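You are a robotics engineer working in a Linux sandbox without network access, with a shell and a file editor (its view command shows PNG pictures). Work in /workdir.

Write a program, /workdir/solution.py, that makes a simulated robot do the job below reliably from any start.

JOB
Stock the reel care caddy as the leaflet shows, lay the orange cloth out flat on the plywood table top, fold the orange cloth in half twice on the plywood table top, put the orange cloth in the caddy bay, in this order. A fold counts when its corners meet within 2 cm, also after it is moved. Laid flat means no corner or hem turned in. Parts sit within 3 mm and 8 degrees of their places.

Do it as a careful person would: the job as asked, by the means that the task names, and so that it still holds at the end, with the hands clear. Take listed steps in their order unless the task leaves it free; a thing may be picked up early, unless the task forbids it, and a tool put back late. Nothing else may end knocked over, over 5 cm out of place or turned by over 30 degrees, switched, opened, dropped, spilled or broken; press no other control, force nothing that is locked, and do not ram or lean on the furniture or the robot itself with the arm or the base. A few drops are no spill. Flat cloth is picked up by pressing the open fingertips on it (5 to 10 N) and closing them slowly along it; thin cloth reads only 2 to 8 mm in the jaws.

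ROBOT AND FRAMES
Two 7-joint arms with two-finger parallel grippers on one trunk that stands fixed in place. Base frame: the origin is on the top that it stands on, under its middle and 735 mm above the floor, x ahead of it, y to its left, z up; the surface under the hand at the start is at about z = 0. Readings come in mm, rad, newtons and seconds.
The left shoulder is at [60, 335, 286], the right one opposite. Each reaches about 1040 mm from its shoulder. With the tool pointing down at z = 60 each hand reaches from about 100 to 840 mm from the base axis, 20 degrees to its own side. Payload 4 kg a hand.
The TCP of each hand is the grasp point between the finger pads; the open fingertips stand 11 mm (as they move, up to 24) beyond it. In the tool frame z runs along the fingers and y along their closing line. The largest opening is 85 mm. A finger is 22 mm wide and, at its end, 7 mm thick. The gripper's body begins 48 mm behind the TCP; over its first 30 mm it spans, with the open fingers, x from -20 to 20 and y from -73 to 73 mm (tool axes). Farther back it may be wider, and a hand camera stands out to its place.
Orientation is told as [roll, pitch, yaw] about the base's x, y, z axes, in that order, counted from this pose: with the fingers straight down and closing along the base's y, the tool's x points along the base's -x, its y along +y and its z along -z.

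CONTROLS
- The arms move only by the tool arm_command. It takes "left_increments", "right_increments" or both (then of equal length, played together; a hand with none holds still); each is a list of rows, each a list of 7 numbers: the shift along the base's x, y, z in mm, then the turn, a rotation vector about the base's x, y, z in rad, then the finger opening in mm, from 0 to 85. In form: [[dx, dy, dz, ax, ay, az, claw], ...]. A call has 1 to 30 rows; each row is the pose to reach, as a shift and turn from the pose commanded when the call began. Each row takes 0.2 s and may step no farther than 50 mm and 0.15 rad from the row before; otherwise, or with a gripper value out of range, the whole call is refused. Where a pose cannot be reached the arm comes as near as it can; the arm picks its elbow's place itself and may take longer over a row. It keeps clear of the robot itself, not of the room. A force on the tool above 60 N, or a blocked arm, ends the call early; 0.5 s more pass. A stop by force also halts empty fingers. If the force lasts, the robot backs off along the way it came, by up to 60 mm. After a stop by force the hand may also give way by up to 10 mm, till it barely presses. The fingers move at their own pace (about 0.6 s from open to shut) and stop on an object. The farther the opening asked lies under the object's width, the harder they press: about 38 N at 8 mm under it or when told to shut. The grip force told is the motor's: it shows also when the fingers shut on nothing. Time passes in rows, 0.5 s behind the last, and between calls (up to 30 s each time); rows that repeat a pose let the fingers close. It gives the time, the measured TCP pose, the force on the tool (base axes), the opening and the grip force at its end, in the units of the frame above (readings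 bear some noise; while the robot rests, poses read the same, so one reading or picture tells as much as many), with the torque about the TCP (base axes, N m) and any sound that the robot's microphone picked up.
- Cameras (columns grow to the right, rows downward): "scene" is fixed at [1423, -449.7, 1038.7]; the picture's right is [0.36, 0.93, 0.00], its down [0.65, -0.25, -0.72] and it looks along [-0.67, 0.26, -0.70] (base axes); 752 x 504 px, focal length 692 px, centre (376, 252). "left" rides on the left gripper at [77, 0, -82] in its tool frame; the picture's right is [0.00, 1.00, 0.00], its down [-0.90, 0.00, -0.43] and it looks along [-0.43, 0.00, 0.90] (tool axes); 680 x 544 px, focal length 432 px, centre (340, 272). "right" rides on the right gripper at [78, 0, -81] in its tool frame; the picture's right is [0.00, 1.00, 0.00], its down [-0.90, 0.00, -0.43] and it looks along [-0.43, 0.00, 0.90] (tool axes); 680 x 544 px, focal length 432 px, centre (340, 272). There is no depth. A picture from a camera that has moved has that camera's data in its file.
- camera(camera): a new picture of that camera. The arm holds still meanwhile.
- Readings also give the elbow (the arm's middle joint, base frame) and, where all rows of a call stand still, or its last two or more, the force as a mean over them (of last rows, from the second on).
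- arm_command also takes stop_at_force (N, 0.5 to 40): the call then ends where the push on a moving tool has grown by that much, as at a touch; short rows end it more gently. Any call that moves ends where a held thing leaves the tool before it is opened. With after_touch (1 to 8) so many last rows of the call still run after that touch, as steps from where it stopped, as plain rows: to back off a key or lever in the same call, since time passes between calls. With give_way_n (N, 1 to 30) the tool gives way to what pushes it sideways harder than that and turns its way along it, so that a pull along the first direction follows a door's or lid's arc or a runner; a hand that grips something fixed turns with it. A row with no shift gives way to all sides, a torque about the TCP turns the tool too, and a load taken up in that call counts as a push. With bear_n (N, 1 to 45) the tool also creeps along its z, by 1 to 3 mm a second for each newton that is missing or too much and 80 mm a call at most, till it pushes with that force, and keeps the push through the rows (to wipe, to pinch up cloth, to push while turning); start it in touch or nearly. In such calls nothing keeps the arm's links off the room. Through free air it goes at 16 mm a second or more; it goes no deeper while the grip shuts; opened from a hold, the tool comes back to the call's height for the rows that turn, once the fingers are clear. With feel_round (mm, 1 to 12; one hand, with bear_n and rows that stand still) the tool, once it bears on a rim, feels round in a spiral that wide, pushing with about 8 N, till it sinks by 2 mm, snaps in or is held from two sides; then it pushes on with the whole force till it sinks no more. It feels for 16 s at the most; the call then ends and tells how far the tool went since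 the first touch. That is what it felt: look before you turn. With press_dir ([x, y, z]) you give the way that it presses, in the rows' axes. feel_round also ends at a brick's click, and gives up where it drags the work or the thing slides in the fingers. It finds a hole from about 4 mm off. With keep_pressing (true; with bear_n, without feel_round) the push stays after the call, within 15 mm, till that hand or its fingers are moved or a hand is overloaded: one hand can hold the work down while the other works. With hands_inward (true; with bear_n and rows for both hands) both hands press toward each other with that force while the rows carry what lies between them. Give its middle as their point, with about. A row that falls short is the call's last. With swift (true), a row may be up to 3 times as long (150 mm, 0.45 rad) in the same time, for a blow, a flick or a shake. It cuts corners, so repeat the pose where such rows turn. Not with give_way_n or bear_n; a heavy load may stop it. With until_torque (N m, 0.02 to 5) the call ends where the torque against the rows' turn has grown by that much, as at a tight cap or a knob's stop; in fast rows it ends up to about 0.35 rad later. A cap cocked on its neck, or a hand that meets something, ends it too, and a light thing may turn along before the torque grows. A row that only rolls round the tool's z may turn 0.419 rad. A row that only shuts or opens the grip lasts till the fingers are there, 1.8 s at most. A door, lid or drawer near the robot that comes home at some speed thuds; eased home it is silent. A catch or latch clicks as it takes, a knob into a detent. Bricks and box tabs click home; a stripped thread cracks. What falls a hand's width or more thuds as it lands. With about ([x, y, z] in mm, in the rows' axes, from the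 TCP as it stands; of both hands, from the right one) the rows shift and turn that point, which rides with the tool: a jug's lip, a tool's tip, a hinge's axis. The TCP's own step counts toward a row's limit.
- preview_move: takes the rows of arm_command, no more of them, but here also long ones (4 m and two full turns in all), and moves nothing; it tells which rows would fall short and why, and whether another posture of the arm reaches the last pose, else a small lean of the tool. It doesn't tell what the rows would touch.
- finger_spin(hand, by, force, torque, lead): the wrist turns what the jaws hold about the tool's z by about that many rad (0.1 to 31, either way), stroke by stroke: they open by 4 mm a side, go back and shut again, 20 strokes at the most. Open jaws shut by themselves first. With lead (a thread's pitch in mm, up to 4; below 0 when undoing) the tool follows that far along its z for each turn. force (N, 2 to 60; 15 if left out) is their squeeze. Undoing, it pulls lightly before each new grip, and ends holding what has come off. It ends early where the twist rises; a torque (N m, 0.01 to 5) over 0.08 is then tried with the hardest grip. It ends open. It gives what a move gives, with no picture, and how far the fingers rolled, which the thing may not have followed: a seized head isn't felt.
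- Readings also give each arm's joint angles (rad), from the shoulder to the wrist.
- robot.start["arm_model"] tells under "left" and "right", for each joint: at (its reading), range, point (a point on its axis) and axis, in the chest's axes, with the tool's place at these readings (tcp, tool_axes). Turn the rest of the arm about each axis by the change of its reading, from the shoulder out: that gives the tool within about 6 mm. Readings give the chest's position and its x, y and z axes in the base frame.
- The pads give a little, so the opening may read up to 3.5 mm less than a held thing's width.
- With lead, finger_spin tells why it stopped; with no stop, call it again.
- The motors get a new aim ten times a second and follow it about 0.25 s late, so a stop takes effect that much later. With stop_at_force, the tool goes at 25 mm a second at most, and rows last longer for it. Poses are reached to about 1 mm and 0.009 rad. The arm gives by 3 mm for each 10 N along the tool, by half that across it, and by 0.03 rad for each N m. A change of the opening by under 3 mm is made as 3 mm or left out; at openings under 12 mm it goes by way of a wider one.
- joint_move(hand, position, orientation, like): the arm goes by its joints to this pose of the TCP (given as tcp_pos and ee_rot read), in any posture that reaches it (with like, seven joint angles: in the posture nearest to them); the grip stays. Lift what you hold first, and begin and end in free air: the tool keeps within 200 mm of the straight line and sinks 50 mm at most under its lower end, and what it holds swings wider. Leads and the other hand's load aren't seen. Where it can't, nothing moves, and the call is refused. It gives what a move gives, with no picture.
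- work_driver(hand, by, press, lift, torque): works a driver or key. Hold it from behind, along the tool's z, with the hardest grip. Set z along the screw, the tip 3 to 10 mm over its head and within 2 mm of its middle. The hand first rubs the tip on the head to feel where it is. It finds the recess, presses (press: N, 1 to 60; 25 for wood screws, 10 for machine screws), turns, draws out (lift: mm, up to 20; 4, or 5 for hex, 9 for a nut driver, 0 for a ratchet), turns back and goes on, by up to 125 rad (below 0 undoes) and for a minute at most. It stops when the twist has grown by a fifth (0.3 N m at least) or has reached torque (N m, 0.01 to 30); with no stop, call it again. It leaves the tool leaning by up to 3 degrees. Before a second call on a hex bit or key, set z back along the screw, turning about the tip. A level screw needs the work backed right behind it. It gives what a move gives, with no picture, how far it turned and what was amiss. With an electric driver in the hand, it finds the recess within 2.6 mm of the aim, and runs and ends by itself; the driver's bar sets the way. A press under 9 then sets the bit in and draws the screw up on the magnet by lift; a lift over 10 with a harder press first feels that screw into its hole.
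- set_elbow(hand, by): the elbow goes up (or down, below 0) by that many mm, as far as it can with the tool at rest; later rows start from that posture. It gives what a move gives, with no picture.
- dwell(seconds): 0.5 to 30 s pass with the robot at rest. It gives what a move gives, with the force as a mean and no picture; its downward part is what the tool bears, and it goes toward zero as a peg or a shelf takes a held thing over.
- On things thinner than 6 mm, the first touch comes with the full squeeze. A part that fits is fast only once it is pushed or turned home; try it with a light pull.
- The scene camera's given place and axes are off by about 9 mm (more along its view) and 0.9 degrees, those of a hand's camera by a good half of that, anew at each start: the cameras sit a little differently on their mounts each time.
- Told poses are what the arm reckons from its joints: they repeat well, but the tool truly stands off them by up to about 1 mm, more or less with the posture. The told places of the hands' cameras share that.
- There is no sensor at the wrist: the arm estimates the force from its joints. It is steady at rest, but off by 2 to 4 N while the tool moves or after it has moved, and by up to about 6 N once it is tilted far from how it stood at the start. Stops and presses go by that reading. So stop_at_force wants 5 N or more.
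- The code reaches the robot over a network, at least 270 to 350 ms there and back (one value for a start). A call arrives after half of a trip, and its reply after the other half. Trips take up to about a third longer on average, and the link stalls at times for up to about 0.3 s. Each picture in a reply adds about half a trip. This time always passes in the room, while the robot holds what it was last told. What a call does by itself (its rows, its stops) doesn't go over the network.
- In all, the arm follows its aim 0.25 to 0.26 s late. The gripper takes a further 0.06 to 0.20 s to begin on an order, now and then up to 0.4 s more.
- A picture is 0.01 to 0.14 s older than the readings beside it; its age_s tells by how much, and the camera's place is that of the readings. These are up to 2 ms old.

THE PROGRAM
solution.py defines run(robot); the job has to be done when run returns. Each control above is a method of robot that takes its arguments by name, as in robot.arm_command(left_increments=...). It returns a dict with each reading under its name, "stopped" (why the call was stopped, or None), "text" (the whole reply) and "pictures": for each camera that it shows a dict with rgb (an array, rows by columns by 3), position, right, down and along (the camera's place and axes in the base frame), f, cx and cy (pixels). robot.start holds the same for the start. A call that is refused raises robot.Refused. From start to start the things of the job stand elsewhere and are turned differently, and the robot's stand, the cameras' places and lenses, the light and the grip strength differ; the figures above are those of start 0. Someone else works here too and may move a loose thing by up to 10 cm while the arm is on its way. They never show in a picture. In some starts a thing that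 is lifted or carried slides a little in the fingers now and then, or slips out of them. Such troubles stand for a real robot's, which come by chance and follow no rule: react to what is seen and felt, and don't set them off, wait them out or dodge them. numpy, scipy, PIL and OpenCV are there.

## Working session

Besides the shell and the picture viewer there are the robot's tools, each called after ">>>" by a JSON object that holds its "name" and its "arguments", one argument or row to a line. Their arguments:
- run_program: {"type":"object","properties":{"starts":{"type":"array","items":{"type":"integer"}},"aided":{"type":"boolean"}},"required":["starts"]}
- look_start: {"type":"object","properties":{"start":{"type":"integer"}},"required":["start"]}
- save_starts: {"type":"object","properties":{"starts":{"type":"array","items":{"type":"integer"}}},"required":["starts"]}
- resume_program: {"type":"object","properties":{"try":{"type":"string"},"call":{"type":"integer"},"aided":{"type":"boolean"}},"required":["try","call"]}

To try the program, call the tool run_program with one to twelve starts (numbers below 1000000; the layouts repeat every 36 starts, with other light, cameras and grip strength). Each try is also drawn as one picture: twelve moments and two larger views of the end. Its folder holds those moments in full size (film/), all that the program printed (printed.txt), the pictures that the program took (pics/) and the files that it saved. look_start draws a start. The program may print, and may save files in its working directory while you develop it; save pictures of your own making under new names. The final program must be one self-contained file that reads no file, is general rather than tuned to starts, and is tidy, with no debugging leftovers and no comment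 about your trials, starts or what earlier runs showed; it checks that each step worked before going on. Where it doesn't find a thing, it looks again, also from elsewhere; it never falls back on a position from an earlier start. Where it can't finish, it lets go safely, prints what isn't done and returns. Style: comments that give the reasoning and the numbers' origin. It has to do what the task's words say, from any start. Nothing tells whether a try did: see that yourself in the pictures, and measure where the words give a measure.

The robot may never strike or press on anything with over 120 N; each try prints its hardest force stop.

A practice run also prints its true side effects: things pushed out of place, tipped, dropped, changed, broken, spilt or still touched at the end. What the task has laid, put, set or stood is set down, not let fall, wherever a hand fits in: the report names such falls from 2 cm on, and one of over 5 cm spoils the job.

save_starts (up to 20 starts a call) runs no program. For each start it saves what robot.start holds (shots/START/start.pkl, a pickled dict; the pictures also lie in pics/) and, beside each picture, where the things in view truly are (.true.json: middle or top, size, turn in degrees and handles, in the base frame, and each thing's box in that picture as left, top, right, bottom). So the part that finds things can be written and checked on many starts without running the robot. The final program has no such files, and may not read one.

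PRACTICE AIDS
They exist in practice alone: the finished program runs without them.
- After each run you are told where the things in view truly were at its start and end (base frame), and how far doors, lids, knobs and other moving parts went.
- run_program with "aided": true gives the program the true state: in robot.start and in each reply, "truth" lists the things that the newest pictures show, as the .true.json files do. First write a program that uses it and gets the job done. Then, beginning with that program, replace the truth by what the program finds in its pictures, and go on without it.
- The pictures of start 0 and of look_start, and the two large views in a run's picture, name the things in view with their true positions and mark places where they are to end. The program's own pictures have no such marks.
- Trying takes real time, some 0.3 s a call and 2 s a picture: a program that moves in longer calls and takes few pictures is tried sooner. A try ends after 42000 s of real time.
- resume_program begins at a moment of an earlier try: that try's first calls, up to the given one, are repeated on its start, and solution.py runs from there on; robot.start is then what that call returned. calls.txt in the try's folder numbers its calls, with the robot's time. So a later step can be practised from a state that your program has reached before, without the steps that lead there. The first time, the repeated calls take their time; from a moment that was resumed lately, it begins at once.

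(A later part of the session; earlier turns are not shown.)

```bash
cd /workdir; cat src/30_caddy* src/40_parts*
```

```text
# --------------------------------------------------------------------------- the caddy

# The caddy's build, measured on calibrated pictures of it.
CADDY_HALF = np.array([139.0, 135.0])
BAY_MIDDLE, BAY_HALF, BAY_Z = np.array([0.0, -26.0]), np.array([131.0, 101.0]), 8.0
RACK_V, RACK_HALF_WIDTH, RACK_Z = 105.0, 30.0, 28.0
HOLE_U = np.array([-107.0, -59.0, -15.5, 24.0, 59.5, 91.0, 119.0])
HOLE_D = np.array([39.0, 34.0, 30.0, 26.0, 22.0, 18.0, 15.0])
HOLE_V, HOLE_Z = 108.0, 8.0
LABEL_V, LABEL_HALF = 82.0, np.array([12.75, 4.8])


def rack_edges():
    """Points on the holes' rims and the labels' borders, with normals from dark to light."""
    ring = np.array([toward(a)[:2] for a in np.arange(24) * np.pi / 12])
    points, normals = [], []
    for u, d in zip(HOLE_U, HOLE_D):
        points += list([u, HOLE_V] + ring * d / 2)
        normals += list(ring)
        for s in (-1, 1):
            points += [[u + 4.5 * k, LABEL_V + s * LABEL_HALF[1]] for k in range(-2, 3)]
            points += [[u + s * LABEL_HALF[0], LABEL_V + 2.5 * k] for k in (-1, 1)]
            normals += [[0, -s]] * 5 + [[-s, 0]] * 2
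    return np.array([at(p, RACK_Z) for p in points]), np.array([at(n, 0) for n in normals])


RACK_POINTS, RACK_NORMALS = rack_edges()


def find_rack(view, centre, half, angles):
    """Match dark holes beside white labels in a top view; gives (correlation, caddy pose)."""
    step = 2.5
    ground = grid(centre, (half, half), step, RACK_Z)
    pixels = view.project(ground)
    top = view.sample(view.grey, pixels)
    top = (top - cv2.GaussianBlur(top, (0, 0), 20 / step)) * view.sees(pixels)
    patch = grid((0, 0), (140, 140), step, 0)
    best = -1.0, None
    for angle in angles:
        u, v, _ = np.moveaxis(patch @ turn(angle) + [0, RACK_V, 0], -1, 0)
        du = np.abs(u[..., None] - HOLE_U)
        holes = (np.hypot(du, v[..., None] - HOLE_V) < HOLE_D / 2).any(-1)
        labels = (du < LABEL_HALF[0]).any(-1) & (np.abs(v - LABEL_V) < LABEL_HALF[1])
        rack = (np.abs(u) < CADDY_HALF[0] - 2) & (np.abs(v - RACK_V) < RACK_HALF_WIDTH - 2)
        pattern = labels * 1.0 - holes
        pattern = ((pattern - pattern[rack].mean()) * rack).astype(np.float32)
        match = cv2.matchTemplate(top, pattern, cv2.TM_CCORR)
        energy = cv2.matchTemplate(top * top, rack.astype(np.float32), cv2.TM_CCORR)
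        score = match / np.sqrt((np.abs(energy) + 0.01 * rack.sum()) * (pattern ** 2).sum())
        j, i = np.unravel_index(score.argmax(), score.shape)
        if score[j, i] > best[0]:
            middle = ground[j + len(patch) // 2, i + len(patch) // 2] - turn(angle)[:, 1] * RACK_V
            best = score[j, i], np.array([middle[0], middle[1], wrap(angle)])
    return best


def measure_rack(view, pose, reach):
    """The steepest step within reach of each rack edge: (indices, pixels, pixel normals)."""
    def pixels_of(offsets):
        return view.project(to_base(pose, RACK_POINTS + offsets))

    pixels = pixels_of(0)
    across = pixels_of(RACK_NORMALS) - pixels
    normal = unit((pixels_of(np.cross(UP, RACK_NORMALS)) - pixels)[:, ::-1] * [1, -1])
    normal *= np.sign((normal * across).sum(1))[:, None]
    steps = np.linspace(-1, 1, 41) * max(2.5, reach * np.linalg.norm(across, axis=1).mean())
    pitch = steps[1] - steps[0]
    profile = np.exp(view.sample(view.grey, pixels[:, None] + steps[:, None] * normal[:, None]))
    slope = gaussian_filter1d(profile, 0.6 / pitch, axis=1, order=1, mode="nearest") / pitch
    peak = slope.argmax(1)
    good = (peak % 40 > 0) & view.sees(pixels) & (slope.max(1) > 0.05 * profile.mean(1))
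    a, b, c = (slope[np.arange(len(peak)), np.clip(peak + k, 0, 40)] for k in (-1, 0, 1))
    offset = steps[peak] + pitch * 0.5 * (a - c) / np.minimum(a - 2 * b + c, -1e-9)
    return np.flatnonzero(good), (pixels + offset[:, None] * normal)[good], normal[good]


def rack_misfit(view, pose, edges):
    index, pixels, normal = edges
    return ((view.project(to_base(pose, RACK_POINTS[index])) - pixels) * normal).sum(1)


def fit_rack(view, pose, free_height=False):
    """Refine the pose on one picture; gives (share of edges that fit, pose, edges).

    free_height lets the camera's height give, as it must before the camera is calibrated.
    """
    place, first = view.p, np.append(pose, 0.0)
    x = first

    def misfit(x):
        view.p = place + UP * x[3] * free_height
        # What a partial view of the rack leaves open stays as it was.
        return np.append(rack_misfit(view, x, edges), (x - first) * [0.1, 0.1, 50, 0.01])

    share = 0.0
    for reach in (4.0, 2.5, 1.2):
        edges = measure_rack(view, x, reach)
        if len(edges[0]) < 30:
            share = 0.0
            break
        x = least_squares(misfit, x, loss="soft_l1", f_scale=0.5, x_scale=[1, 1, 0.01, 1]).x
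        share = (np.abs(misfit(x)[:-4]) < 1).sum() / len(RACK_POINTS)
    view.p = place
    return share, x[:3], edges


def refind_rack(view, pose, half, spread, free_height=False):
    """fit_rack from a pose that may be off by half - 140 mm, and by spread in its angle."""
    angles = pose[2] + np.linspace(-spread, spread, 5 + 2 * int(spread / 0.05))
    return fit_rack(view, find_rack(view, to_base(pose, (0, RACK_V, 0)), half, angles)[1],
                    free_height)


def fit_mount(sightings, pose):
    """Fit all (view, edges) at once; gives caddy pose, camera mount and each view's misfit."""
    spread = np.array([8, 8, 12, 0.015, 0.015, 0.015])   # how far a mount is told to be off

    def misfit(x):
        errors = [rack_misfit(view.place(x[3:]), x, edges) for view, edges in sightings]
        return np.concatenate(errors + [x[3:] / spread])

    x = least_squares(misfit, np.append(pose, np.zeros(6)), loss="soft_l1", f_scale=0.5,
                      x_scale="jac").x
    return x[:3], x[3:], [np.median(np.abs(rack_misfit(view.place(x[3:]), x, edges)))
                          for view, edges in sightings]


def label_white(view, pose):
    """The colour of the rack's labels in this picture: the reference for all other colours."""
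    spots = np.concatenate([grid((u, LABEL_V), (11, 3.5), 1, RACK_Z) for u in HOLE_U])
    pixels = view.project(to_base(pose, spots))
    colours = view.sample(view.log, pixels)[view.sees(pixels)]
    bright = colours.mean(1)
    return np.median(colours[bright >= np.percentile(bright, 70)], 0)


# ---------------------------------------------------------------------- the containers

# Mean and spread of each paint in View.tones against the labels' white. The flat top of
# a black cap mirrors the ceiling and looks grey ("lid").
PAINTS = {
    "blue": ((-0.15, -0.45, -1.5), (0.20, 0.17, 0.55)),
    "green": ((-0.40, 0.55, -1.4), (0.22, 0.20, 0.55)),
    "yellow": ((0.27, 1.00, -0.8), (0.15, 0.28, 0.55)),
    "red": ((1.05, 0.28, -1.4), (0.27, 0.20, 0.55)),
    "purple": ((0.50, -0.58, -1.2), (0.20, 0.25, 0.55)),
    "white": ((0.04, 0.03, -0.35), (0.10, 0.12, 0.40)),
    "black": ((0.14, 0.06, -1.95), (0.18, 0.18, 0.45)),
    "lid": ((-0.03, -0.10, -1.05), (0.10, 0.11, 0.50)),
}

# bands: (height of the upper end, radius there, paint), from the foot up.
Part = namedtuple("Part", "name hole radius bands")


def container(name, hole, radius, paint, label, shoulder, neck, height, cap="black"):
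    """A round container with a 15 mm label; neck is (height, radius) where the cap begins."""
    bands = [(label, radius, paint), (label + 15, radius, "white"), (shoulder, radius, paint)]
    if neck:
        bands.append((neck[0], neck[1], paint))
    bands.append((height, neck[2] if neck else radius, cap))
    return Part(name, hole, radius, bands)


# In the leaflet's order: step 2 the two jars, step 3 the two bottles, step 4 the three
# tubes. The holes shrink along the rack, each about 1 mm wider than its container.
PARTS = [
    container("grease jar", 0, 18.9, "blue", 18.5, 36.5, None, 47),
    container("polish jar", 1, 16.4, "white", 26.5, 45, None, 55),
    container("cleaner bottle", 2, 14.5, "green", 48, 65.5, (72, 7.5, 7.5), 86),
    container("reel oil bottle", 3, 12.5, "yellow", 33, 50, (57, 4.5, 1.3), 81),
    container("swab tube", 4, 10.5, "red", 53.5, 71.5, None, 81.5),
    container("wax stick", 5, 8.4, "black", 27, 45, None, 64, cap="white"),
    container("graphite tube", 6, 7.0, "purple", 31, 49, (54, 3.5, 1.3), 75),
]

# Where a container is: the middle of its foot, its axis, and how well the picture agrees.
Sighting = namedtuple("Sighting", "foot axis score")
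NOT_SEEN = Sighting(np.zeros(3), UP, 0.0)


def height_of(part):
    return part.bands[-1][0]


def sunk(part, depth):
    """What shows of the container when it stands that deep in a hole."""
    return part._replace(bands=[(z - depth, r, paint) for z, r, paint in part.bands
                                if z > depth + 3])


def sections(part):
    """(lower height, lower radius, upper height, upper radius, paint) of each band."""
    low = (0.0, part.radius)
    for z, r, paint in part.bands:
        yield (*low, z, r, paint)
        low = z, r


def facing(axis, sight):
    """Two unit vectors across the axis: toward the camera and to the side of that."""
    front = unit(sight - axis * (sight @ axis) + 1e-6 * np.cross(axis, [1, 2, 3]))
    return front, np.cross(axis, front)


def skin(part, axis, sight):
    """Surface points (from the foot) that face a camera in the direction sight, by paint."""
    front, side = facing(axis, sight)
    around = np.array([np.cos(a) * front + np.sin(a) * side for a in np.linspace(-1.1, 1.1, 7)])
    patches = {}
    for z0, r0, z1, r1, paint in sections(part):
        for t in np.arange(2.0, z1 - z0 - 0.9, 5.0) / (z1 - z0):
            patches.setdefault(paint, []).append(axis * (z0 + t * (z1 - z0))
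                                                 + around * (r0 + t * (r1 - r0)))
    z, r, paint = part.bands[-1]
    if r > 5 and sight @ axis > 0.5:
        disc = np.concatenate([around * 0.8, around * -0.8, around[::3] * 0.3]) * r + axis * z
        patches.setdefault("lid" if paint == "black" else paint, []).append(disc)
    return {paint: np.concatenate(rows) for paint, rows in patches.items()}


def contours(part, axis, sight):
    """Points and tangents (from the foot) of the outline and of the borders between bands."""
    front, side = facing(axis, sight)
    points, tangents = [], []

    def arc(z, r, angles):
        for a in angles:
            points.append(axis * z + r * (np.cos(a) * front + np.sin(a) * side))
            tangents.append(np.cos(a) * side - np.sin(a) * front)

    for z0, r0, z1, r1, paint in sections(part):
        if r0 == part.radius:
            arc(z0, r0, np.linspace(-1.3, 1.3, 13))
        if r0 == r1:
            for z, s in itertools.product(np.arange(z0 + 1.5, z1, 3.0), (-1, 1)):
                points.append(axis * z + s * side * r0)
                tangents.append(axis)
    z, r, _ = part.bands[-1]
    if r > 5:
        arc(z, r, np.arange(36) * np.pi / 18)
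    return np.array(points), np.array(tangents)


def paint_maps(view, white):
    """For each paint, how much each pixel looks like it (0 to 1)."""
    tones = view.tones(white)
    return {name: np.exp(-0.5 * (((tones - np.float32(mean)) / np.float32(spread)) ** 2).sum(2))
            for name, (mean, spread) in PAINTS.items()}


def likeness(view, maps, part, feet, axis):
    """How well the container's paints match at each of these feet; all paints count alike."""
    scores = np.zeros(len(feet))
    sights = unit(view.p - feet - axis * height_of(part) / 2)
    groups = np.unique(np.round(sights * 5), axis=0, return_inverse=True)[1].ravel()
    for group in np.unique(groups):   # feet seen from much the same side share their points
        members = groups == group
        shares = []
        for paint, points in skin(part, axis, unit(sights[members].mean(0))).items():
            pixels = view.project(feet[members, None] + points)
            # What is hidden speaks neither for nor against it.
            match = np.where(view.sees(pixels), view.sample(maps[paint], pixels), 0.15)
            shares.append(match.mean(1))
        scores[members] = np.prod(np.array(shares) + 0.004, axis=0) ** (1 / len(shares))
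    return scores


def crispness(view, part, feet, axis):
    """How strong the picture's edges are along the container's contours at each of these feet."""
    foot = feet.mean(0)
    points, tangents = contours(part, axis, unit(view.p - foot - axis * height_of(part) / 2))
    along = unit(view.project(foot + points + tangents) - view.project(foot + points))
    pixels = view.project(feet[:, None] + points)
    across = (view.sample(view.slopes[0], pixels) * along[:, 1:]
              - view.sample(view.slopes[1], pixels) * along[:, :1])
    return (np.sqrt(np.linalg.norm(across, axis=-1)) * view.sees(pixels)).mean(1)


def agreement(view, maps, part, feet, axis):
    """The paints keep a fit from a wrong edge; the contours make it sharp."""
    return likeness(view, maps, part, feet, axis) * (0.05 + crispness(view, part, feet, axis))


def sharpen(view, maps, part, foot, axis):
    """Shift the foot on its level by up to 4 mm, to where the picture agrees best."""
    for half, step in ((4, 0.5), (0.4, 0.1)):
        feet = grid(foot, (half, half), step, foot[2]).reshape(-1, 3)
        foot = feet[agreement(view, maps, part, feet, axis).argmax()]
    return Sighting(foot, axis, likeness(view, maps, part, foot[None], axis)[0])


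def blank_out(view, maps, part, sighting):
    """Cover a container that is accounted for, so that its cap and label pass for no other's."""
    foot, axis, _ = sighting
    rim = np.array([np.cos(a) * x + np.sin(a) * y for x, y in [facing(axis, view.p - foot)]
                    for a in np.arange(12) * np.pi / 6])
    points = np.concatenate([foot + axis * z + rim * r
                             for z, r, *_ in [(0, part.radius)] + part.bands])
    if ((points - view.p) @ view.R[:, 2]).min() > 20:
        hull = cv2.convexHull(view.project(points).round().astype(np.int32))
        for image in maps.values():
            cv2.fillConvexPoly(image, hull, 0.05)


def find_in_grip(view, maps, part, pose, held):
    """The held container in the tool frame: it may have slid or swung between the flat pads."""
    R = axes_of(pose)

    def best(shift, angle, reach, swing):
        shifts = shift + grid((0, 0), (reach, reach), reach / 6, 0).reshape(-1, 3)[:, [0, 2, 1]]
        likely = np.exp(-(shifts[:, 0] / 7) ** 2)   # its weight pulls it down, not aside
        found = []
        for tried in angle + np.linspace(-swing, swing, 13):
            swung = Rot.from_rotvec([0, tried, 0]).as_matrix()
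            feet, axis = swung @ held.foot + shifts, swung @ held.axis
            scores = agreement(view, maps, part, pose[:3] + feet @ R.T, R @ axis) * likely
            k = scores.argmax()
            found.append((Sighting(feet[k], axis, scores[k]), shifts[k], tried))
        return max(found, key=lambda entry: entry[0].score)

    state = np.zeros(3), 0.0
    for reach, swing in ((15, 0.6), (5, 0.15), (1.5, 0.04), (0.5, 0.01)):
        moved, *state = best(*state, reach, swing)
    # One picture tells depth poorly: a change is believed only where it fits clearly better.
    return moved if moved.score > 1.2 * best(np.zeros(3), 0.0, 0.6, 0.01)[0].score else held


def floor_under(caddy, points):
    """Height of what a thing rests on there: the table, the bay's floor, or rack and walls."""
    local = from_base(caddy, points)[..., :2]
    floor = np.where((np.abs(local) < CADDY_HALF).all(-1), RACK_Z, 0.0)
    return np.where((np.abs(local - BAY_MIDDLE) < BAY_HALF).all(-1), BAY_Z, floor)


def places(caddy, centre, half, step):
    """A grid of resting places round the centre."""
    points = grid(centre, (half, half), step, 0).reshape(-1, 3)
    points[:, 2] = floor_under(caddy, points)
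    return points


def near_paint(view, maps, part, points):
    """Which of these points show within 8 pixels of the container's body paint."""
    pixels = view.project(points)
    paint = cv2.dilate(maps[part.bands[0][2]], np.ones((17, 17), np.uint8))
    return view.sees(pixels) & (view.sample(paint, pixels) > 0.3)


def find_standing(view, maps, part, feet):
    """The best of these places for the container upright."""
    feet = feet[near_paint(view, maps, part, feet + UP * part.bands[0][0] / 2)]
    if not len(feet):
        return NOT_SEEN
    return sharpen(view, maps, part, feet[likeness(view, maps, part, feet, UP).argmax()], UP)


def find_lying(view, maps, part, rests):
    """The best of these places, and the best heading, for the container on its side."""
    # The middle of its lowest band lies over the place, one radius up.
    bands = rests + UP * part.radius
    bands, best = bands[near_paint(view, maps, part, bands)], NOT_SEEN
    for angle in np.radians(np.arange(0, 360, 8)) if len(bands) else ():
        feet = bands - toward(angle) * part.bands[0][0] / 2
        scores = likeness(view, maps, part, feet, toward(angle))
        if scores.max() > best.score:
            best = Sighting(feet[scores.argmax()], toward(angle), scores.max())
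    return best


def fit_freely(looks, part, sighting):
    """Place and slant of a fallen container from several (view, maps): it may lean on something."""
    half = height_of(part) / 2
    middle = sighting.foot + sighting.axis * half

    def placed(x):
        angle, slant = heading(sighting.axis) + x[3] / half, x[4] / half
        axis = toward(angle) * np.cos(slant) + UP * np.sin(slant)
        return (middle + x[:3] - axis * half)[None], axis

    def misfit(x):
        return -sum(agreement(view, maps, part, *placed(x))[0] for view, maps in looks)

    # Seen from one side only, a higher place looks much like a nearer one: start from several.
    ray = (looks[0][0].p - middle) / (looks[0][0].p - middle)[2]
    starts = [np.append(ray * up, [0, slant])
              for up, slant in itertools.product((-8, 0, 10, 20), (-12, 0, 12))]
    bounds = [(-30, 30)] * 4 + [(-0.8 * half, 0.8 * half)]
    fits = [minimize(misfit, x, method="Nelder-Mead", bounds=bounds,
                     options={"initial_simplex": x + 4 * np.eye(6, 5), "xatol": 0.2})
            for x in sorted(np.clip(starts, -25, 25), key=misfit)[:3]]
    feet, axis = placed(min(fits, key=lambda fit: fit.fun).x)
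    return Sighting(feet[0], axis,
                    max(likeness(view, maps, part, feet, axis)[0] for view, maps in looks))
```

```bash
cd /workdir; cat dev/mock.py dev/dry.py dev/load.py dev/maps.py dev/x7.py dev/evs.py dev/tl.sh dev/raw.py dev/seq.py; cat dev/l1.py; ls runs | tail -60 | tr '\n' ' '
```

```text
exec(open('/workdir/dev/load.py').read())
class Mock:
    class Refused(Exception): pass
    def __init__(s):
        s.st = {}; s.clock = 0; s.n = 0; s.p = {h: parking(h)[:3].copy() for h in HANDS}; s.R = {h: axes_of(parking(h)) for h in HANDS}; s.w = dict.fromkeys(HANDS, 85.0); s.start = s.rep(); s.worst = []
    def rep(s):
        r = dict(stopped=None, clock=s.clock)
        for h in HANDS:
            r[h + '_tcp_pos'] = s.p[h].copy(); r[h + '_ee_rot'] = Rot.from_matrix(s.R[h] @ DOWN_AXES).as_euler('xyz'); r[h + '_gripper_width'] = max(s.w[h], 3); r[h + '_force'] = np.array([0, -3 * (1 if h == 'left' else -1), 0.]); r[h + '_grip_force'] = 30
        return r
    def arm_command(s, **k):
        s.n += 1; n = 0
        for h in HANDS:
            rows = k.get(h + '_increments')
            if rows:
                rows = np.array(rows); n = len(rows); assert n <= 30
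                prev = np.zeros(7)
                for r in rows:
                    assert dist(r[:3], prev[:3]) <= 50, (r, prev); assert (Rot.from_rotvec(r[3:6]) * Rot.from_rotvec(prev[3:6]).inv()).magnitude() <= 0.15, (r, prev); assert 0 <= r[6] <= 85; prev = r
                if 'stop_at_force' in k and len(k) > 2: rows = rows[:max(1, n // 3)]
                s.p[h] = s.p[h] + rows[-1][:3]; s.R[h] = Rot.from_rotvec(rows[-1][3:6]).as_matrix() @ s.R[h]; s.w[h] = rows[-1][6]
        s.clock += 0.2 * n + 0.9; return s.rep()
    def dwell(s, seconds): s.clock += seconds + 0.4; return s.rep()
def polygon(q):
    cells = grid(np.mean(q, 0), (400, 400), 1.0, 2.0); m = np.zeros(cells.shape[:2], np.uint8); cv2.fillPoly(m, [np.round(np.array(q)[:, :2] - cells[0, 0, :2]).astype(np.int32)], 1); return Outline(cells, m > 0, True)
"""dry.py: the lab in solution.py against the mock; args: quads as python list of (x0,x1,y0,y1)"""
exec(open('/workdir/dev/mock.py').read())
exec(open('/workdir/solution.py').read()); os.chdir('/workdir/tmp')
quads=[[(a,c),(b,c),(b,d),(a,d)] for a,b,c,d in eval(sys.argv[1])]
def _l(self,*a,**k): return polygon(np.array([at(p,2) for p in (quads.pop(0) if len(quads)>1 else quads[0])]))
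Folding.look=_l
class P: n=0; truth={'orange cloth':dict(own_corners=[[790,-195,1],[790,115,1],[650,60,130],[650,-150,130]],top_z=1,lies_open=1)}
PROXY=P(); Mock.camera=lambda s,camera:s.rep(); m=Mock()
_mv=Rig.move
def mv(self,ways,*a,**k):
    for h,w in ways.items():
        for q in w:
            if not can_take(h,q): print('!! cannot take',h,q)
    return _mv(self,ways,*a,**k)
Rig.move=mv
dev_run(m); print('clock',m.clock,'calls',m.n)
import glob,pickle,time,os,sys
for f in sorted(glob.glob('/workdir/src/[1-8]*.py')): exec(compile(open(f).read(),f,'exec'))
np.set_printoptions(precision=2,suppress=True,linewidth=190)
def pic_of(path):
    p=pickle.load(open(path,'rb'))
    if p['rgb'].ndim<3: p['rgb']=cv2.imdecode(p['rgb'],1)
    return p
def state_of(d):
    s=pickle.load(open(d+'/state.pkl','rb')); b=Bench(); vars(b).update(s['bench']); return s['mount'],b
def view_of(d,n):
    m,b=state_of(d); p=pic_of(f'{d}/c{n:03d}.pkl'); return View(p,m.get(p['cam'],np.zeros(6))),p,b
sys.path.insert(0,'/workdir/dev')
from mont import mont
exec(open('/workdir/dev/load.py').read())
S=0.42
def canvas(b):
    cells=to_base(b.frame(),grid((0,0),(700,480),1/S,0)); r=b.room_at(cells); im=np.full(r.shape+(3,),120,np.uint8); im[r>0]=(200,225,235); im[b.cloth_room(cells)>0]=(225,245,255)
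    for h,c in zip(HANDS,((255,0,0),(0,0,255))):
        for rad in (60,720,900): cv2.circle(im,px(b,SHOULDER[h]),int(rad*S),c,1)
    poly(b,im,to_base(b.frame(),[[b.leaflet[0],b.leaflet[2],0],[b.leaflet[1],b.leaflet[2],0]]),(0,150,0),2)
    return im
def px(b,p): q=from_base(b.frame(),p); return int((q[0]+700)*S),int((q[1]+480)*S)
def poly(b,im,q,c,w=1): cv2.polylines(im,[np.array([px(b,p) for p in q])],True,c,w)
def show(ims,cols=2):
    while len(ims)%cols: ims.append(ims[0]*0)
    cv2.imwrite('tmp/v.jpg',np.vstack([np.hstack([i[::-1] for i in ims[k:k+cols]]) for k in range(0,len(ims),cols)]),[1,88])
import json
def ev(kind, **k):
    print('EV', json.dumps(dict(kind=kind, n=PROXY.n, t=round(RIG.read['clock']), **k), default=lambda x: np.round(x, 2).tolist()))
def cloth_now():
    t = PROXY.truth.get('orange cloth') or {}
    return dict(own=t.get('own_corners'), open=t.get('lies_open'), top=t.get('top_z'))
def own(): return np.array(cloth_now()['own'])
def quick_start(robot, run='009'):
    start = int(os.getcwd().split('start')[-1]); rig = Rig(robot); bench = load_state(rig, f'/workdir/runs/{run}_start{start}/state.pkl'); save_state(rig, bench)
    rig.move({hand: [changed(rig.pose(hand), z=450)] for hand in HANDS})
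    for hand in HANDS: rig.unwind(hand)
    return start, rig, bench
class TimeUp(Exception): pass
LIMIT = 540
_look = Folding.look
def look(self, *a, **k):
    ol = _look(self, *a, **k); ev('look', area=ol.area / SIDE ** 2, quad=ol.quad()[:, :2], **cloth_now()); return ol
Folding.look = look
_spread = Folding.spread
def spread(self, outline, flip):
    if RIG.read['clock'] > LIMIT - 110: raise TimeUp()
    ev('spread', flip=flip, offset=V['offset']); _spread(self, outline, flip)
Folding.spread = spread
def bonus(a, b):
    D = [np.linalg.norm(own()[:, :2] - c.point[:2], axis=1) for c in (a, b)]; t = [max(0, 1 - d.min() / 35) for d in D]
    return 0.8 * sum(t) + 0.8 * min(t) * ((D[0].argmin() - D[1].argmin()) % 2 * 2 - 1)
def truly_flat():
    o = own(); return np.linalg.norm(o - np.roll(o, 1, 0), axis=1).min() > 288 and cloth_now()['open'] >= 0.945 and o[:, 2].max() < 19
_tidy = Folding.tidy
def tidy(self, outline):
    if truly_flat(): return outline
    if RIG.read['clock'] > LIMIT - 110: raise TimeUp()
    r = _tidy(self, outline); ev('tidied', says=bool(r), truly=bool(truly_flat())); return r
Folding.tidy = tidy
def lay(self, hold, way, lane, drape):
    self.carry(hold, way[:-4])
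    if drape == SPREAD: self.rig.wait(0.5)
    else:
        for h in hold.hands: self.rig.look(h)
        ev('hang', trail=lane.trail, w=[RIG.width(h) for h in hold.hands], **cloth_now())
    self.carry(hold, way[-4:], step=18)
    self.spot, self.lane = laid_quad(lane, drape).mean(0), lane
Folding.lay = lay
def report(F, tag, size=(SIDE / 2, SIDE / 2), height=280):
    ol = F.look(height); ev(tag, excess=ol.excess(*size), trail=F.lane.trail, **cloth_now()); return ol
def jog(F, ol, kind):
    rig, bench, quad = F.rig, F.bench, ol.quad(); k = np.linalg.norm(quad - own().mean(0), axis=1).argmin(); O = at(quad[k], 0)
    d = unit(unit(quad[k - 1] - quad[k]) + unit(quad[(k + 1) % 4] - quad[k])); options = []; gather = 'gather' in kind
    first, last = O - d * 6, O + d * (30 if gather else 25)
    for hand, back, lean in itertools.product(HANDS, (0, np.pi), (0.05, 0.2, 0.35, 0.5, -0.1)):
        a, b = (touching(p - UP, heading(d) + back, -d * lean, w) for p, w in ((first, 64), (last, 0 if gather else 22)))
        if not all(workable(bench, {hand: changed(q, by=UP * up)}, 2) for q in (a, b) for up in (0, 50)): continue
        cost = abs(lean - 0.1) + (lean < 0) + 0.05 * abs(wrap(a[3] - heading(outward(hand, O))))
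        if 'H' not in kind: options.append((cost, hand, a, b, None)); continue
        o = other(hand); spot = O + d * 135
        for way, l, tw in itertools.product(np.radians(np.arange(0, 360, 30)), (0.2, 0.4, 0.6, 0.75), (0, -1.2, 1.2)):
            h = touching(at(spot, 4), heading(outward(o, spot)) + tw, toward(way) * l, 0)
            if toward(way) @ d < 0.3 and workable(bench, {hand: b, o: h}, 2) and gap_between({hand: a, o: h}) > 6: options.append((cost + l + 0.05 * abs(tw), hand, a, b, h))
    if not options: print('NOTE no jog', kind); return False
    _, hand, a, b, h = cheapest(options)[0]; print('NOTE jog', kind, hand, a, b, h); poses = {hand: a}
    if h is not None: poses[other(hand)] = h
    hover = {k: reaching(k, changed(p, by=70 * UP)) for k, p in poses.items()}
    if not travel_both(rig, bench, {k: hover.get(k, parking(k)) for k in HANDS}): print('NOTE no travel'); return False
    rig.move({k: [changed(p, by=20 * UP), changed(p, by=10 * UP), changed(p, by=4 * UP)] for k, p in poses.items()})
    F.bear({k: (b[6], at(last - first, 0)) if k == hand else (0, np.zeros(3)) for k in poses}, 5, 9); print('NOTE jog width', rig.width(hand))
    rig.go(hand, changed(rig.pose(hand), opening=30, by=6 * UP), changed(rig.pose(hand), opening=30, by=8 * UP - 6 * d), changed(rig.pose(hand), opening=30, by=12 * UP - 25 * d), step=15)
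    rig.move({k: [reaching(k, changed(rig.pose(k), by=80 * UP))] for k in poses}); return True
def transfer(F, ol, kind):
    rig, bench, quad, trail = F.rig, F.bench, ol.quad(), F.lane.trail
    a, b = sorted(quad, key=lambda c: c @ trail)[:2]; along = unit(at(b - a, 0)); across = np.cross(along, UP); across *= np.sign(across @ trail); mid = at((a + b) / 2, 0) + across * 20
    if '2' in kind: grips = list(itertools.islice(pinch_pairs(bench, [[Spot(0, mid + along * s * 54, heading(across))] for s in (-1, 1)], 70), 4))
    else: grips = [(c, {h: p}) for h in HANDS for c, p in pinch_poses(bench, h, [Spot(0, mid, heading(across))], 70)[:3]]
    plans = []; L = F.lanes[SECOND_FOLD]
    for cost, poses in grips:
        hold = Hold(poses); side = np.sign(across @ toward(hold.heading + np.pi / 2))
        extra, lane, way = L.best(hold, lambda lane: 20 * (side * (lane.trail @ toward(lane.heading + np.pi / 2)) < 0))
        plans += [(cost + extra, poses, lane, way)] * bool(lane)
    if not plans: print('NOTE no transfer', kind); return False
    cost, poses, lane, way = cheapest(plans)[0]; print('NOTE transfer', kind, round(cost, 1), [q.round(2).tolist() for q in poses.values()], lane)
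    hover = {k: reaching(k, changed(p, by=70 * UP)) for k, p in poses.items()}
    if not travel_both(rig, bench, {k: hover.get(k, parking(k)) for k in HANDS}): print('NOTE no travel'); return False
    up = 7 * UP
    def shut(p, w): q = changed(p, opening=w); return changed(q, by=up + UP * (tip_drop(q) - tip_drop(p)))
    rig.move({k: [changed(p, by=25 * UP), shut(p, 70)] + [shut(p, w) for w in (60, 50, 40, 30, 20, 10, 0, 0)] for k, p in poses.items()})
    hold = Hold({k: rig.pose(k) for k in poses}); print('NOTE grip', [rig.width(k) for k in poses])
    if not all(map(F.holding, poses)): F.withdraw(poses, 50); return False
    F.lay(hold, way, lane, SECOND_FOLD); F.withdraw(poses, 42, -12 * lane.trail); return True
def stock_test(robot):
    rig = Rig(robot); bench = survey(rig); Stocking(rig, bench).stock()
    for hand in HANDS: park(rig, bench, hand)
def dev_run(robot):
    global RIG
    if int(os.getcwd().split('start')[-1]) >= 36: return stock_test(robot)
    start, rig, bench = quick_start(robot); RIG = rig; k = [0, 1, 2, 3, 4, 5, 6, 7, 15, 24, 31, 33].index(start)
    F = Folding(rig, bench); V.update(bonus=bonus, offset=(28, 54)[k % 2], first=(40.0, 70.0)[k // 2 % 2])
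    ops = (['notchH', 'T1', 'notch', 'T2', 'gatherH', 'T1'], ['T2', 'notchH', 'T1', 'gatherH', 'T2', 'notch'], ['T1', 'notch', 'T2', 'notchH', 'T1', 'gatherH'])[k % 3]
    try:
        for cycle in range(3):
            ev('cycle', offset=V['offset'], first=V['first']); ol = F.flatten(); ev('flat')
            if not F.fold(ol, FIRST_FOLD): print('NOTE no fold1'); continue
            ol = report(F, 'fold1', (SIDE, SIDE / 2), 360)
            if np.abs(ol.excess(SIDE, SIDE / 2)).max() > 40 or not F.fold(ol, SECOND_FOLD): print('NOTE no fold2'); continue
            ol = report(F, 'fold2')
            for op in ops:
                if RIG.read['clock'] > LIMIT - 20 or np.ptp(own(), axis=0).max() > 90: break
                if (transfer if op[0] == 'T' else jog)(F, ol, op): ol = report(F, op)
            if RIG.read['clock'] > LIMIT - 250: break
    except TimeUp: pass
import sys,json,glob,numpy as np
def show(d):
    print('==',d)
    for l in open(d+'/log.txt'):
        if l.startswith('EV '):
            e=json.loads(l[3:]); k=e['kind']; s='%4d #%d %s'%(e['t'],e['n'],k)
            if e.get('own'):
                o=np.array(e['own']); D=np.linalg.norm(o[:,None]-o,axis=2)
                if k=='look': s+=' open %.2f area %.2f sides %s z %s'%(e['open'],e['area'],[int(D[i,(i+1)%4]) for i in range(4)],o[:,2].astype(int).tolist())
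                else: s+=' GAPS %s excess %s top %d'%(sorted(int(D[i,j]) for i in range(4) for j in range(i))[:2 if k=='fold1' else 6],np.round(e.get('excess',0)).astype(int).tolist(),e['top'])
            else: s+=' '+' '.join('%s=%s'%(a,b) for a,b in e.items() if a not in('kind','n','t'))
            print(s)
        elif l.startswith('NOTE') and '-v' in sys.argv or 'Trouble' in l[:25] or 'Refused:' in l: print('      ',l.rstrip().replace('array','').replace('np.float64','').replace('  ',' ')[5:190])
for a in sys.argv[1:]:
    if a[0]!='-':
        for d in sorted(glob.glob('/workdir/runs/'+a)): show(d)
#!/bin/bash
d=$(ls -d /workdir/runs/* | tail -1); echo $d; grep -v '^  #[0-9]* picture' $d/log.txt | awk '!/^  #/ || /STOP|TXT|REFUSED/' | sed 's/np.float64//g; s/array//g; s/  */ /g' | cut -c1-${1:-230}
"""raw.py run cols width n...: raw pictures side by side"""
exec(open('/workdir/dev/load.py').read())
d='runs/'+sys.argv[1]; cols,w=int(sys.argv[2]),int(sys.argv[3]); ims=[]
for n in sys.argv[4:]:
    p=pic_of(f'{d}/c{int(n):03d}.pkl'); im=p['rgb']
    if p['cam']=='scene':
        t=[x for x in p['truth'] if x['name']=='orange cloth'][0]; q=np.array(t['centre'])+[0,0,30]-p['position']; u,v=[int(c+p['f']*(q@p[k])/(q@p['along'])) for c,k in((p['cx'],'right'),(p['cy'],'down'))]
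        im=cv2.getRectSubPix(np.ascontiguousarray(im),(225,180),(u,v))
    im=cv2.resize(im,(w,int(w*.8))); cv2.putText(im,n,(3,14),0,0.5,(0,0,0),1); ims.append(im)
while len(ims)%cols: ims.append(ims[0]*0)
cv2.imwrite('tmp/v.jpg',np.vstack([np.hstack(ims[k:k+cols]) for k in range(0,len(ims),cols)])[...,::-1],[1,88])
"""seq.py cols size runs...: rectified views at each look, with true corners and the pinches that followed"""
exec(open('/workdir/dev/load.py').read())
import json,re
cols,size=int(sys.argv[1]),int(sys.argv[2]); ims=[]
for r in sys.argv[3:]:
    r,_,rng=r.partition(':'); d='runs/'+r; items=[]
    for l in open(d+'/log.txt'):
        if l.startswith('EV '):
            e=json.loads(l[3:])
            if e['kind']=='look': items.append([e,[],''])
        elif l.startswith('NOTE spread'):
            pts=[(float(a),float(b),float(c)) for a,b,c in re.findall(r'\(array\(\[ *(-?[\d.]+), *(-?[\d.]+)\]\), (-?\d+)\)',l)]
            items[-1][1]=pts; items[-1][2]=l.split('over')[-1].strip()
        elif l.startswith('NOTE sweep'):
            a=[float(x) for x in re.findall(r'-?[\d.]+',l)]; items[-1][1].append((a[0],a[1],None))
    if rng: a,b=map(int,rng.split('-')); items=items[a:b]
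    for e,pts,txt in items:
        v,p,b=view_of(d,e['n']); o=np.array(e['own']); c=np.mean(e['quad'],0); H=230
        cells=grid(c,(H,H),2*H/size,2)[:size,:size]; im=np.ascontiguousarray(v.sample(v.rgb,v.project(cells)))
        px=lambda q:tuple(((np.array(q[:2])-cells[0,0,:2])*size/(2*H)).astype(int).tolist())
        for k,q in enumerate(o): cv2.circle(im,px(q),4,(0,0,255),-1)
        if len(pts)==2 and pts[0][2] is not None:
            hd=heading(np.subtract(pts[1][:2],pts[0][:2]))
            for q in pts:
                w=toward(hd+np.radians(q[2]))[:2]*20; cv2.line(im,px(q[:2]-w),px(q[:2]+w),(0,255,0),2)
        else:
            for q in pts: cv2.circle(im,px(q),7,(255,0,255),1)
        im=np.ascontiguousarray(im[::-1])
        for k,q in enumerate(o): x,y=px(q); cv2.putText(im,str(k),(x+5,size-y),0,0.45,(0,0,255),1)
        cv2.putText(im,'%s #%d %.2f %s'%(r[9:],e['n'],e['open'],txt),(3,14),0,0.45,(0,0,0),1); ims.append(im)
while len(ims)%cols: ims.append(ims[0]*0)
cv2.imwrite('tmp/v.jpg',np.vstack([np.hstack(ims[k:k+cols]) for k in range(0,len(ims),cols)])[...,::-1],[1,88])
def dev_run(robot):
    rig, bench, F = resume_rig(robot, '033_start6'); F.spot = np.array([772., -95, 0]); X, Y = np.eye(3)[:2]
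    ol = F.look(); peek('flat'); print(ol.quad())
    lay_fold(F, ol, np.array([785., -40, 0]), -X)
    ol = F.look(360); peek('fold1'); print(ol.excess(SIDE, SIDE / 2))
    hold = mid_pinch(F, ol); peek('pinched2')
    F.carry(hold, [(at(hold.middle, z), hold.heading) for z in (40, 170)]); hd = hold.heading - wrap(hold.heading, np.pi)
    for kind in ('plain', 'comb', 'plain', 'comb'):
        if kind == 'plain':
            end = np.array([690., -120, 0]); way = laying(Lane(end, 0, -Y), SECOND_FOLD)
            F.carry(hold, [(at(way[0], 170), hd)]); rig.wait(0.5); peek('hang', -Y); F.carry(hold, [(p, hd) for p in way], step=18)
        else:
            F.carry(hold, [(np.array([690, -330, 170.]), hd), (np.array([445, -455, 170.]), hd), (np.array([445, -455, 40.]), hd)]); peek('hang', -Y)
            F.carry(hold, [(np.array([445, y, z], float), hd) for y, z in ((-400, 25), (-300, 20), (-230, 14))], step=18)
        peek(kind, -Y); last = hold.middle
        if kind == 'comb' and 'seen' in locals(): break
        if kind == 'comb': seen = 1
        F.carry(hold, [(last - Y * 30 + UP * 60, hd), (at(last - Y * 80, 170), hd)])
    F.withdraw(['right'], 42, 12 * Y); F.spot = at(last - 60 * Y, 0); ol = F.look(280); peek('fold2', -Y); print(ol.excess(SIDE / 2, SIDE / 2), ol.quad())
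010_start4 010_start5 010_start6 010_start7 011_start24 012_start0 013_start24 014_start24 015_start24 016_start24 017_start24 018_start24 019_start24 020_start24 021_start24 022_start24 023_start24 024_start24 025_start24 026_start24 027_start24 028_start3 029_start0 029_start1 029_start15 029_start2 029_start24 029_start3 029_start31 029_start33 029_start4 029_start5 029_start6 029_start7 030_start24 031_start24 032_start24 033_start0 033_start1 033_start15 033_start2 033_start24 033_start3 033_start31 033_start33 033_start4 033_start5 033_start6 033_start7 034_start6 035_start6 036_start6 037_start6 038_start6 039_start6 040_start6 041_start6 042_start6 043_start6 044_start6 
```

```bash
cd /workdir; grep -h -o 'STOP: .*' runs/03[3-9]*/log.txt runs/04*/log.txt runs/029*/log.txt | sed 's/[0-9.]\+/N/g' | cut -c1-120 | sort | uniq -c | sort -rn | head -20; ls runs/044_start6 | head -30 | tr '\n' ' '; echo; cat runs/044_start6/printed.txt | head -20
```

```text
    124 STOP: stopped in row N (left hand): the force on the tool changed by as much as was asked; the commanded pose now li
    118 STOP: stopped in row N (right hand): the force on the tool changed by as much as was asked; the commanded pose now l
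      3 STOP: stopped in row N (left hand): the held thing left the tool; the commanded pose is now the measured one
      3 STOP: stopped in row N (left hand): the arm was blocked (upper arm on something outside); the commanded pose is now
      2 STOP: stopped in row N (right hand): the held thing left the tool; the commanded pose is now the measured one
      1 STOP: stopped in row N (left hand): the force on the tool changed by as much as was asked; the commanded pose now li TXT
      1 STOP: stopped in row N (left hand): the force on the tool changed by as much as was asked (hand on the other arm); t
      1 STOP: stopped in row N (left hand): the arm was blocked (hand on the other arm); the commanded pose is now the measu TXT
      1 STOP: stopped in row N (left hand): the arm was blocked (hand on the other arm); the commanded pose is now the measu
      1 STOP: stopped in row N (left hand): the arm was blocked (arm near the other arm); the commanded pose is now the meas TXT
c002.pkl c003.pkl c010.pkl c011.pkl c015.pkl c017.pkl c019.pkl c020.pkl c023.pkl c025.pkl c027.pkl c029.pkl c030.pkl c037.pkl c038.pkl c045.pkl c046.pkl c050.pkl c052.pkl c054.pkl c055.pkl c058.pkl c060.pkl c062.pkl c064.pkl c065.pkl calls.txt film film.png log.txt 
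```

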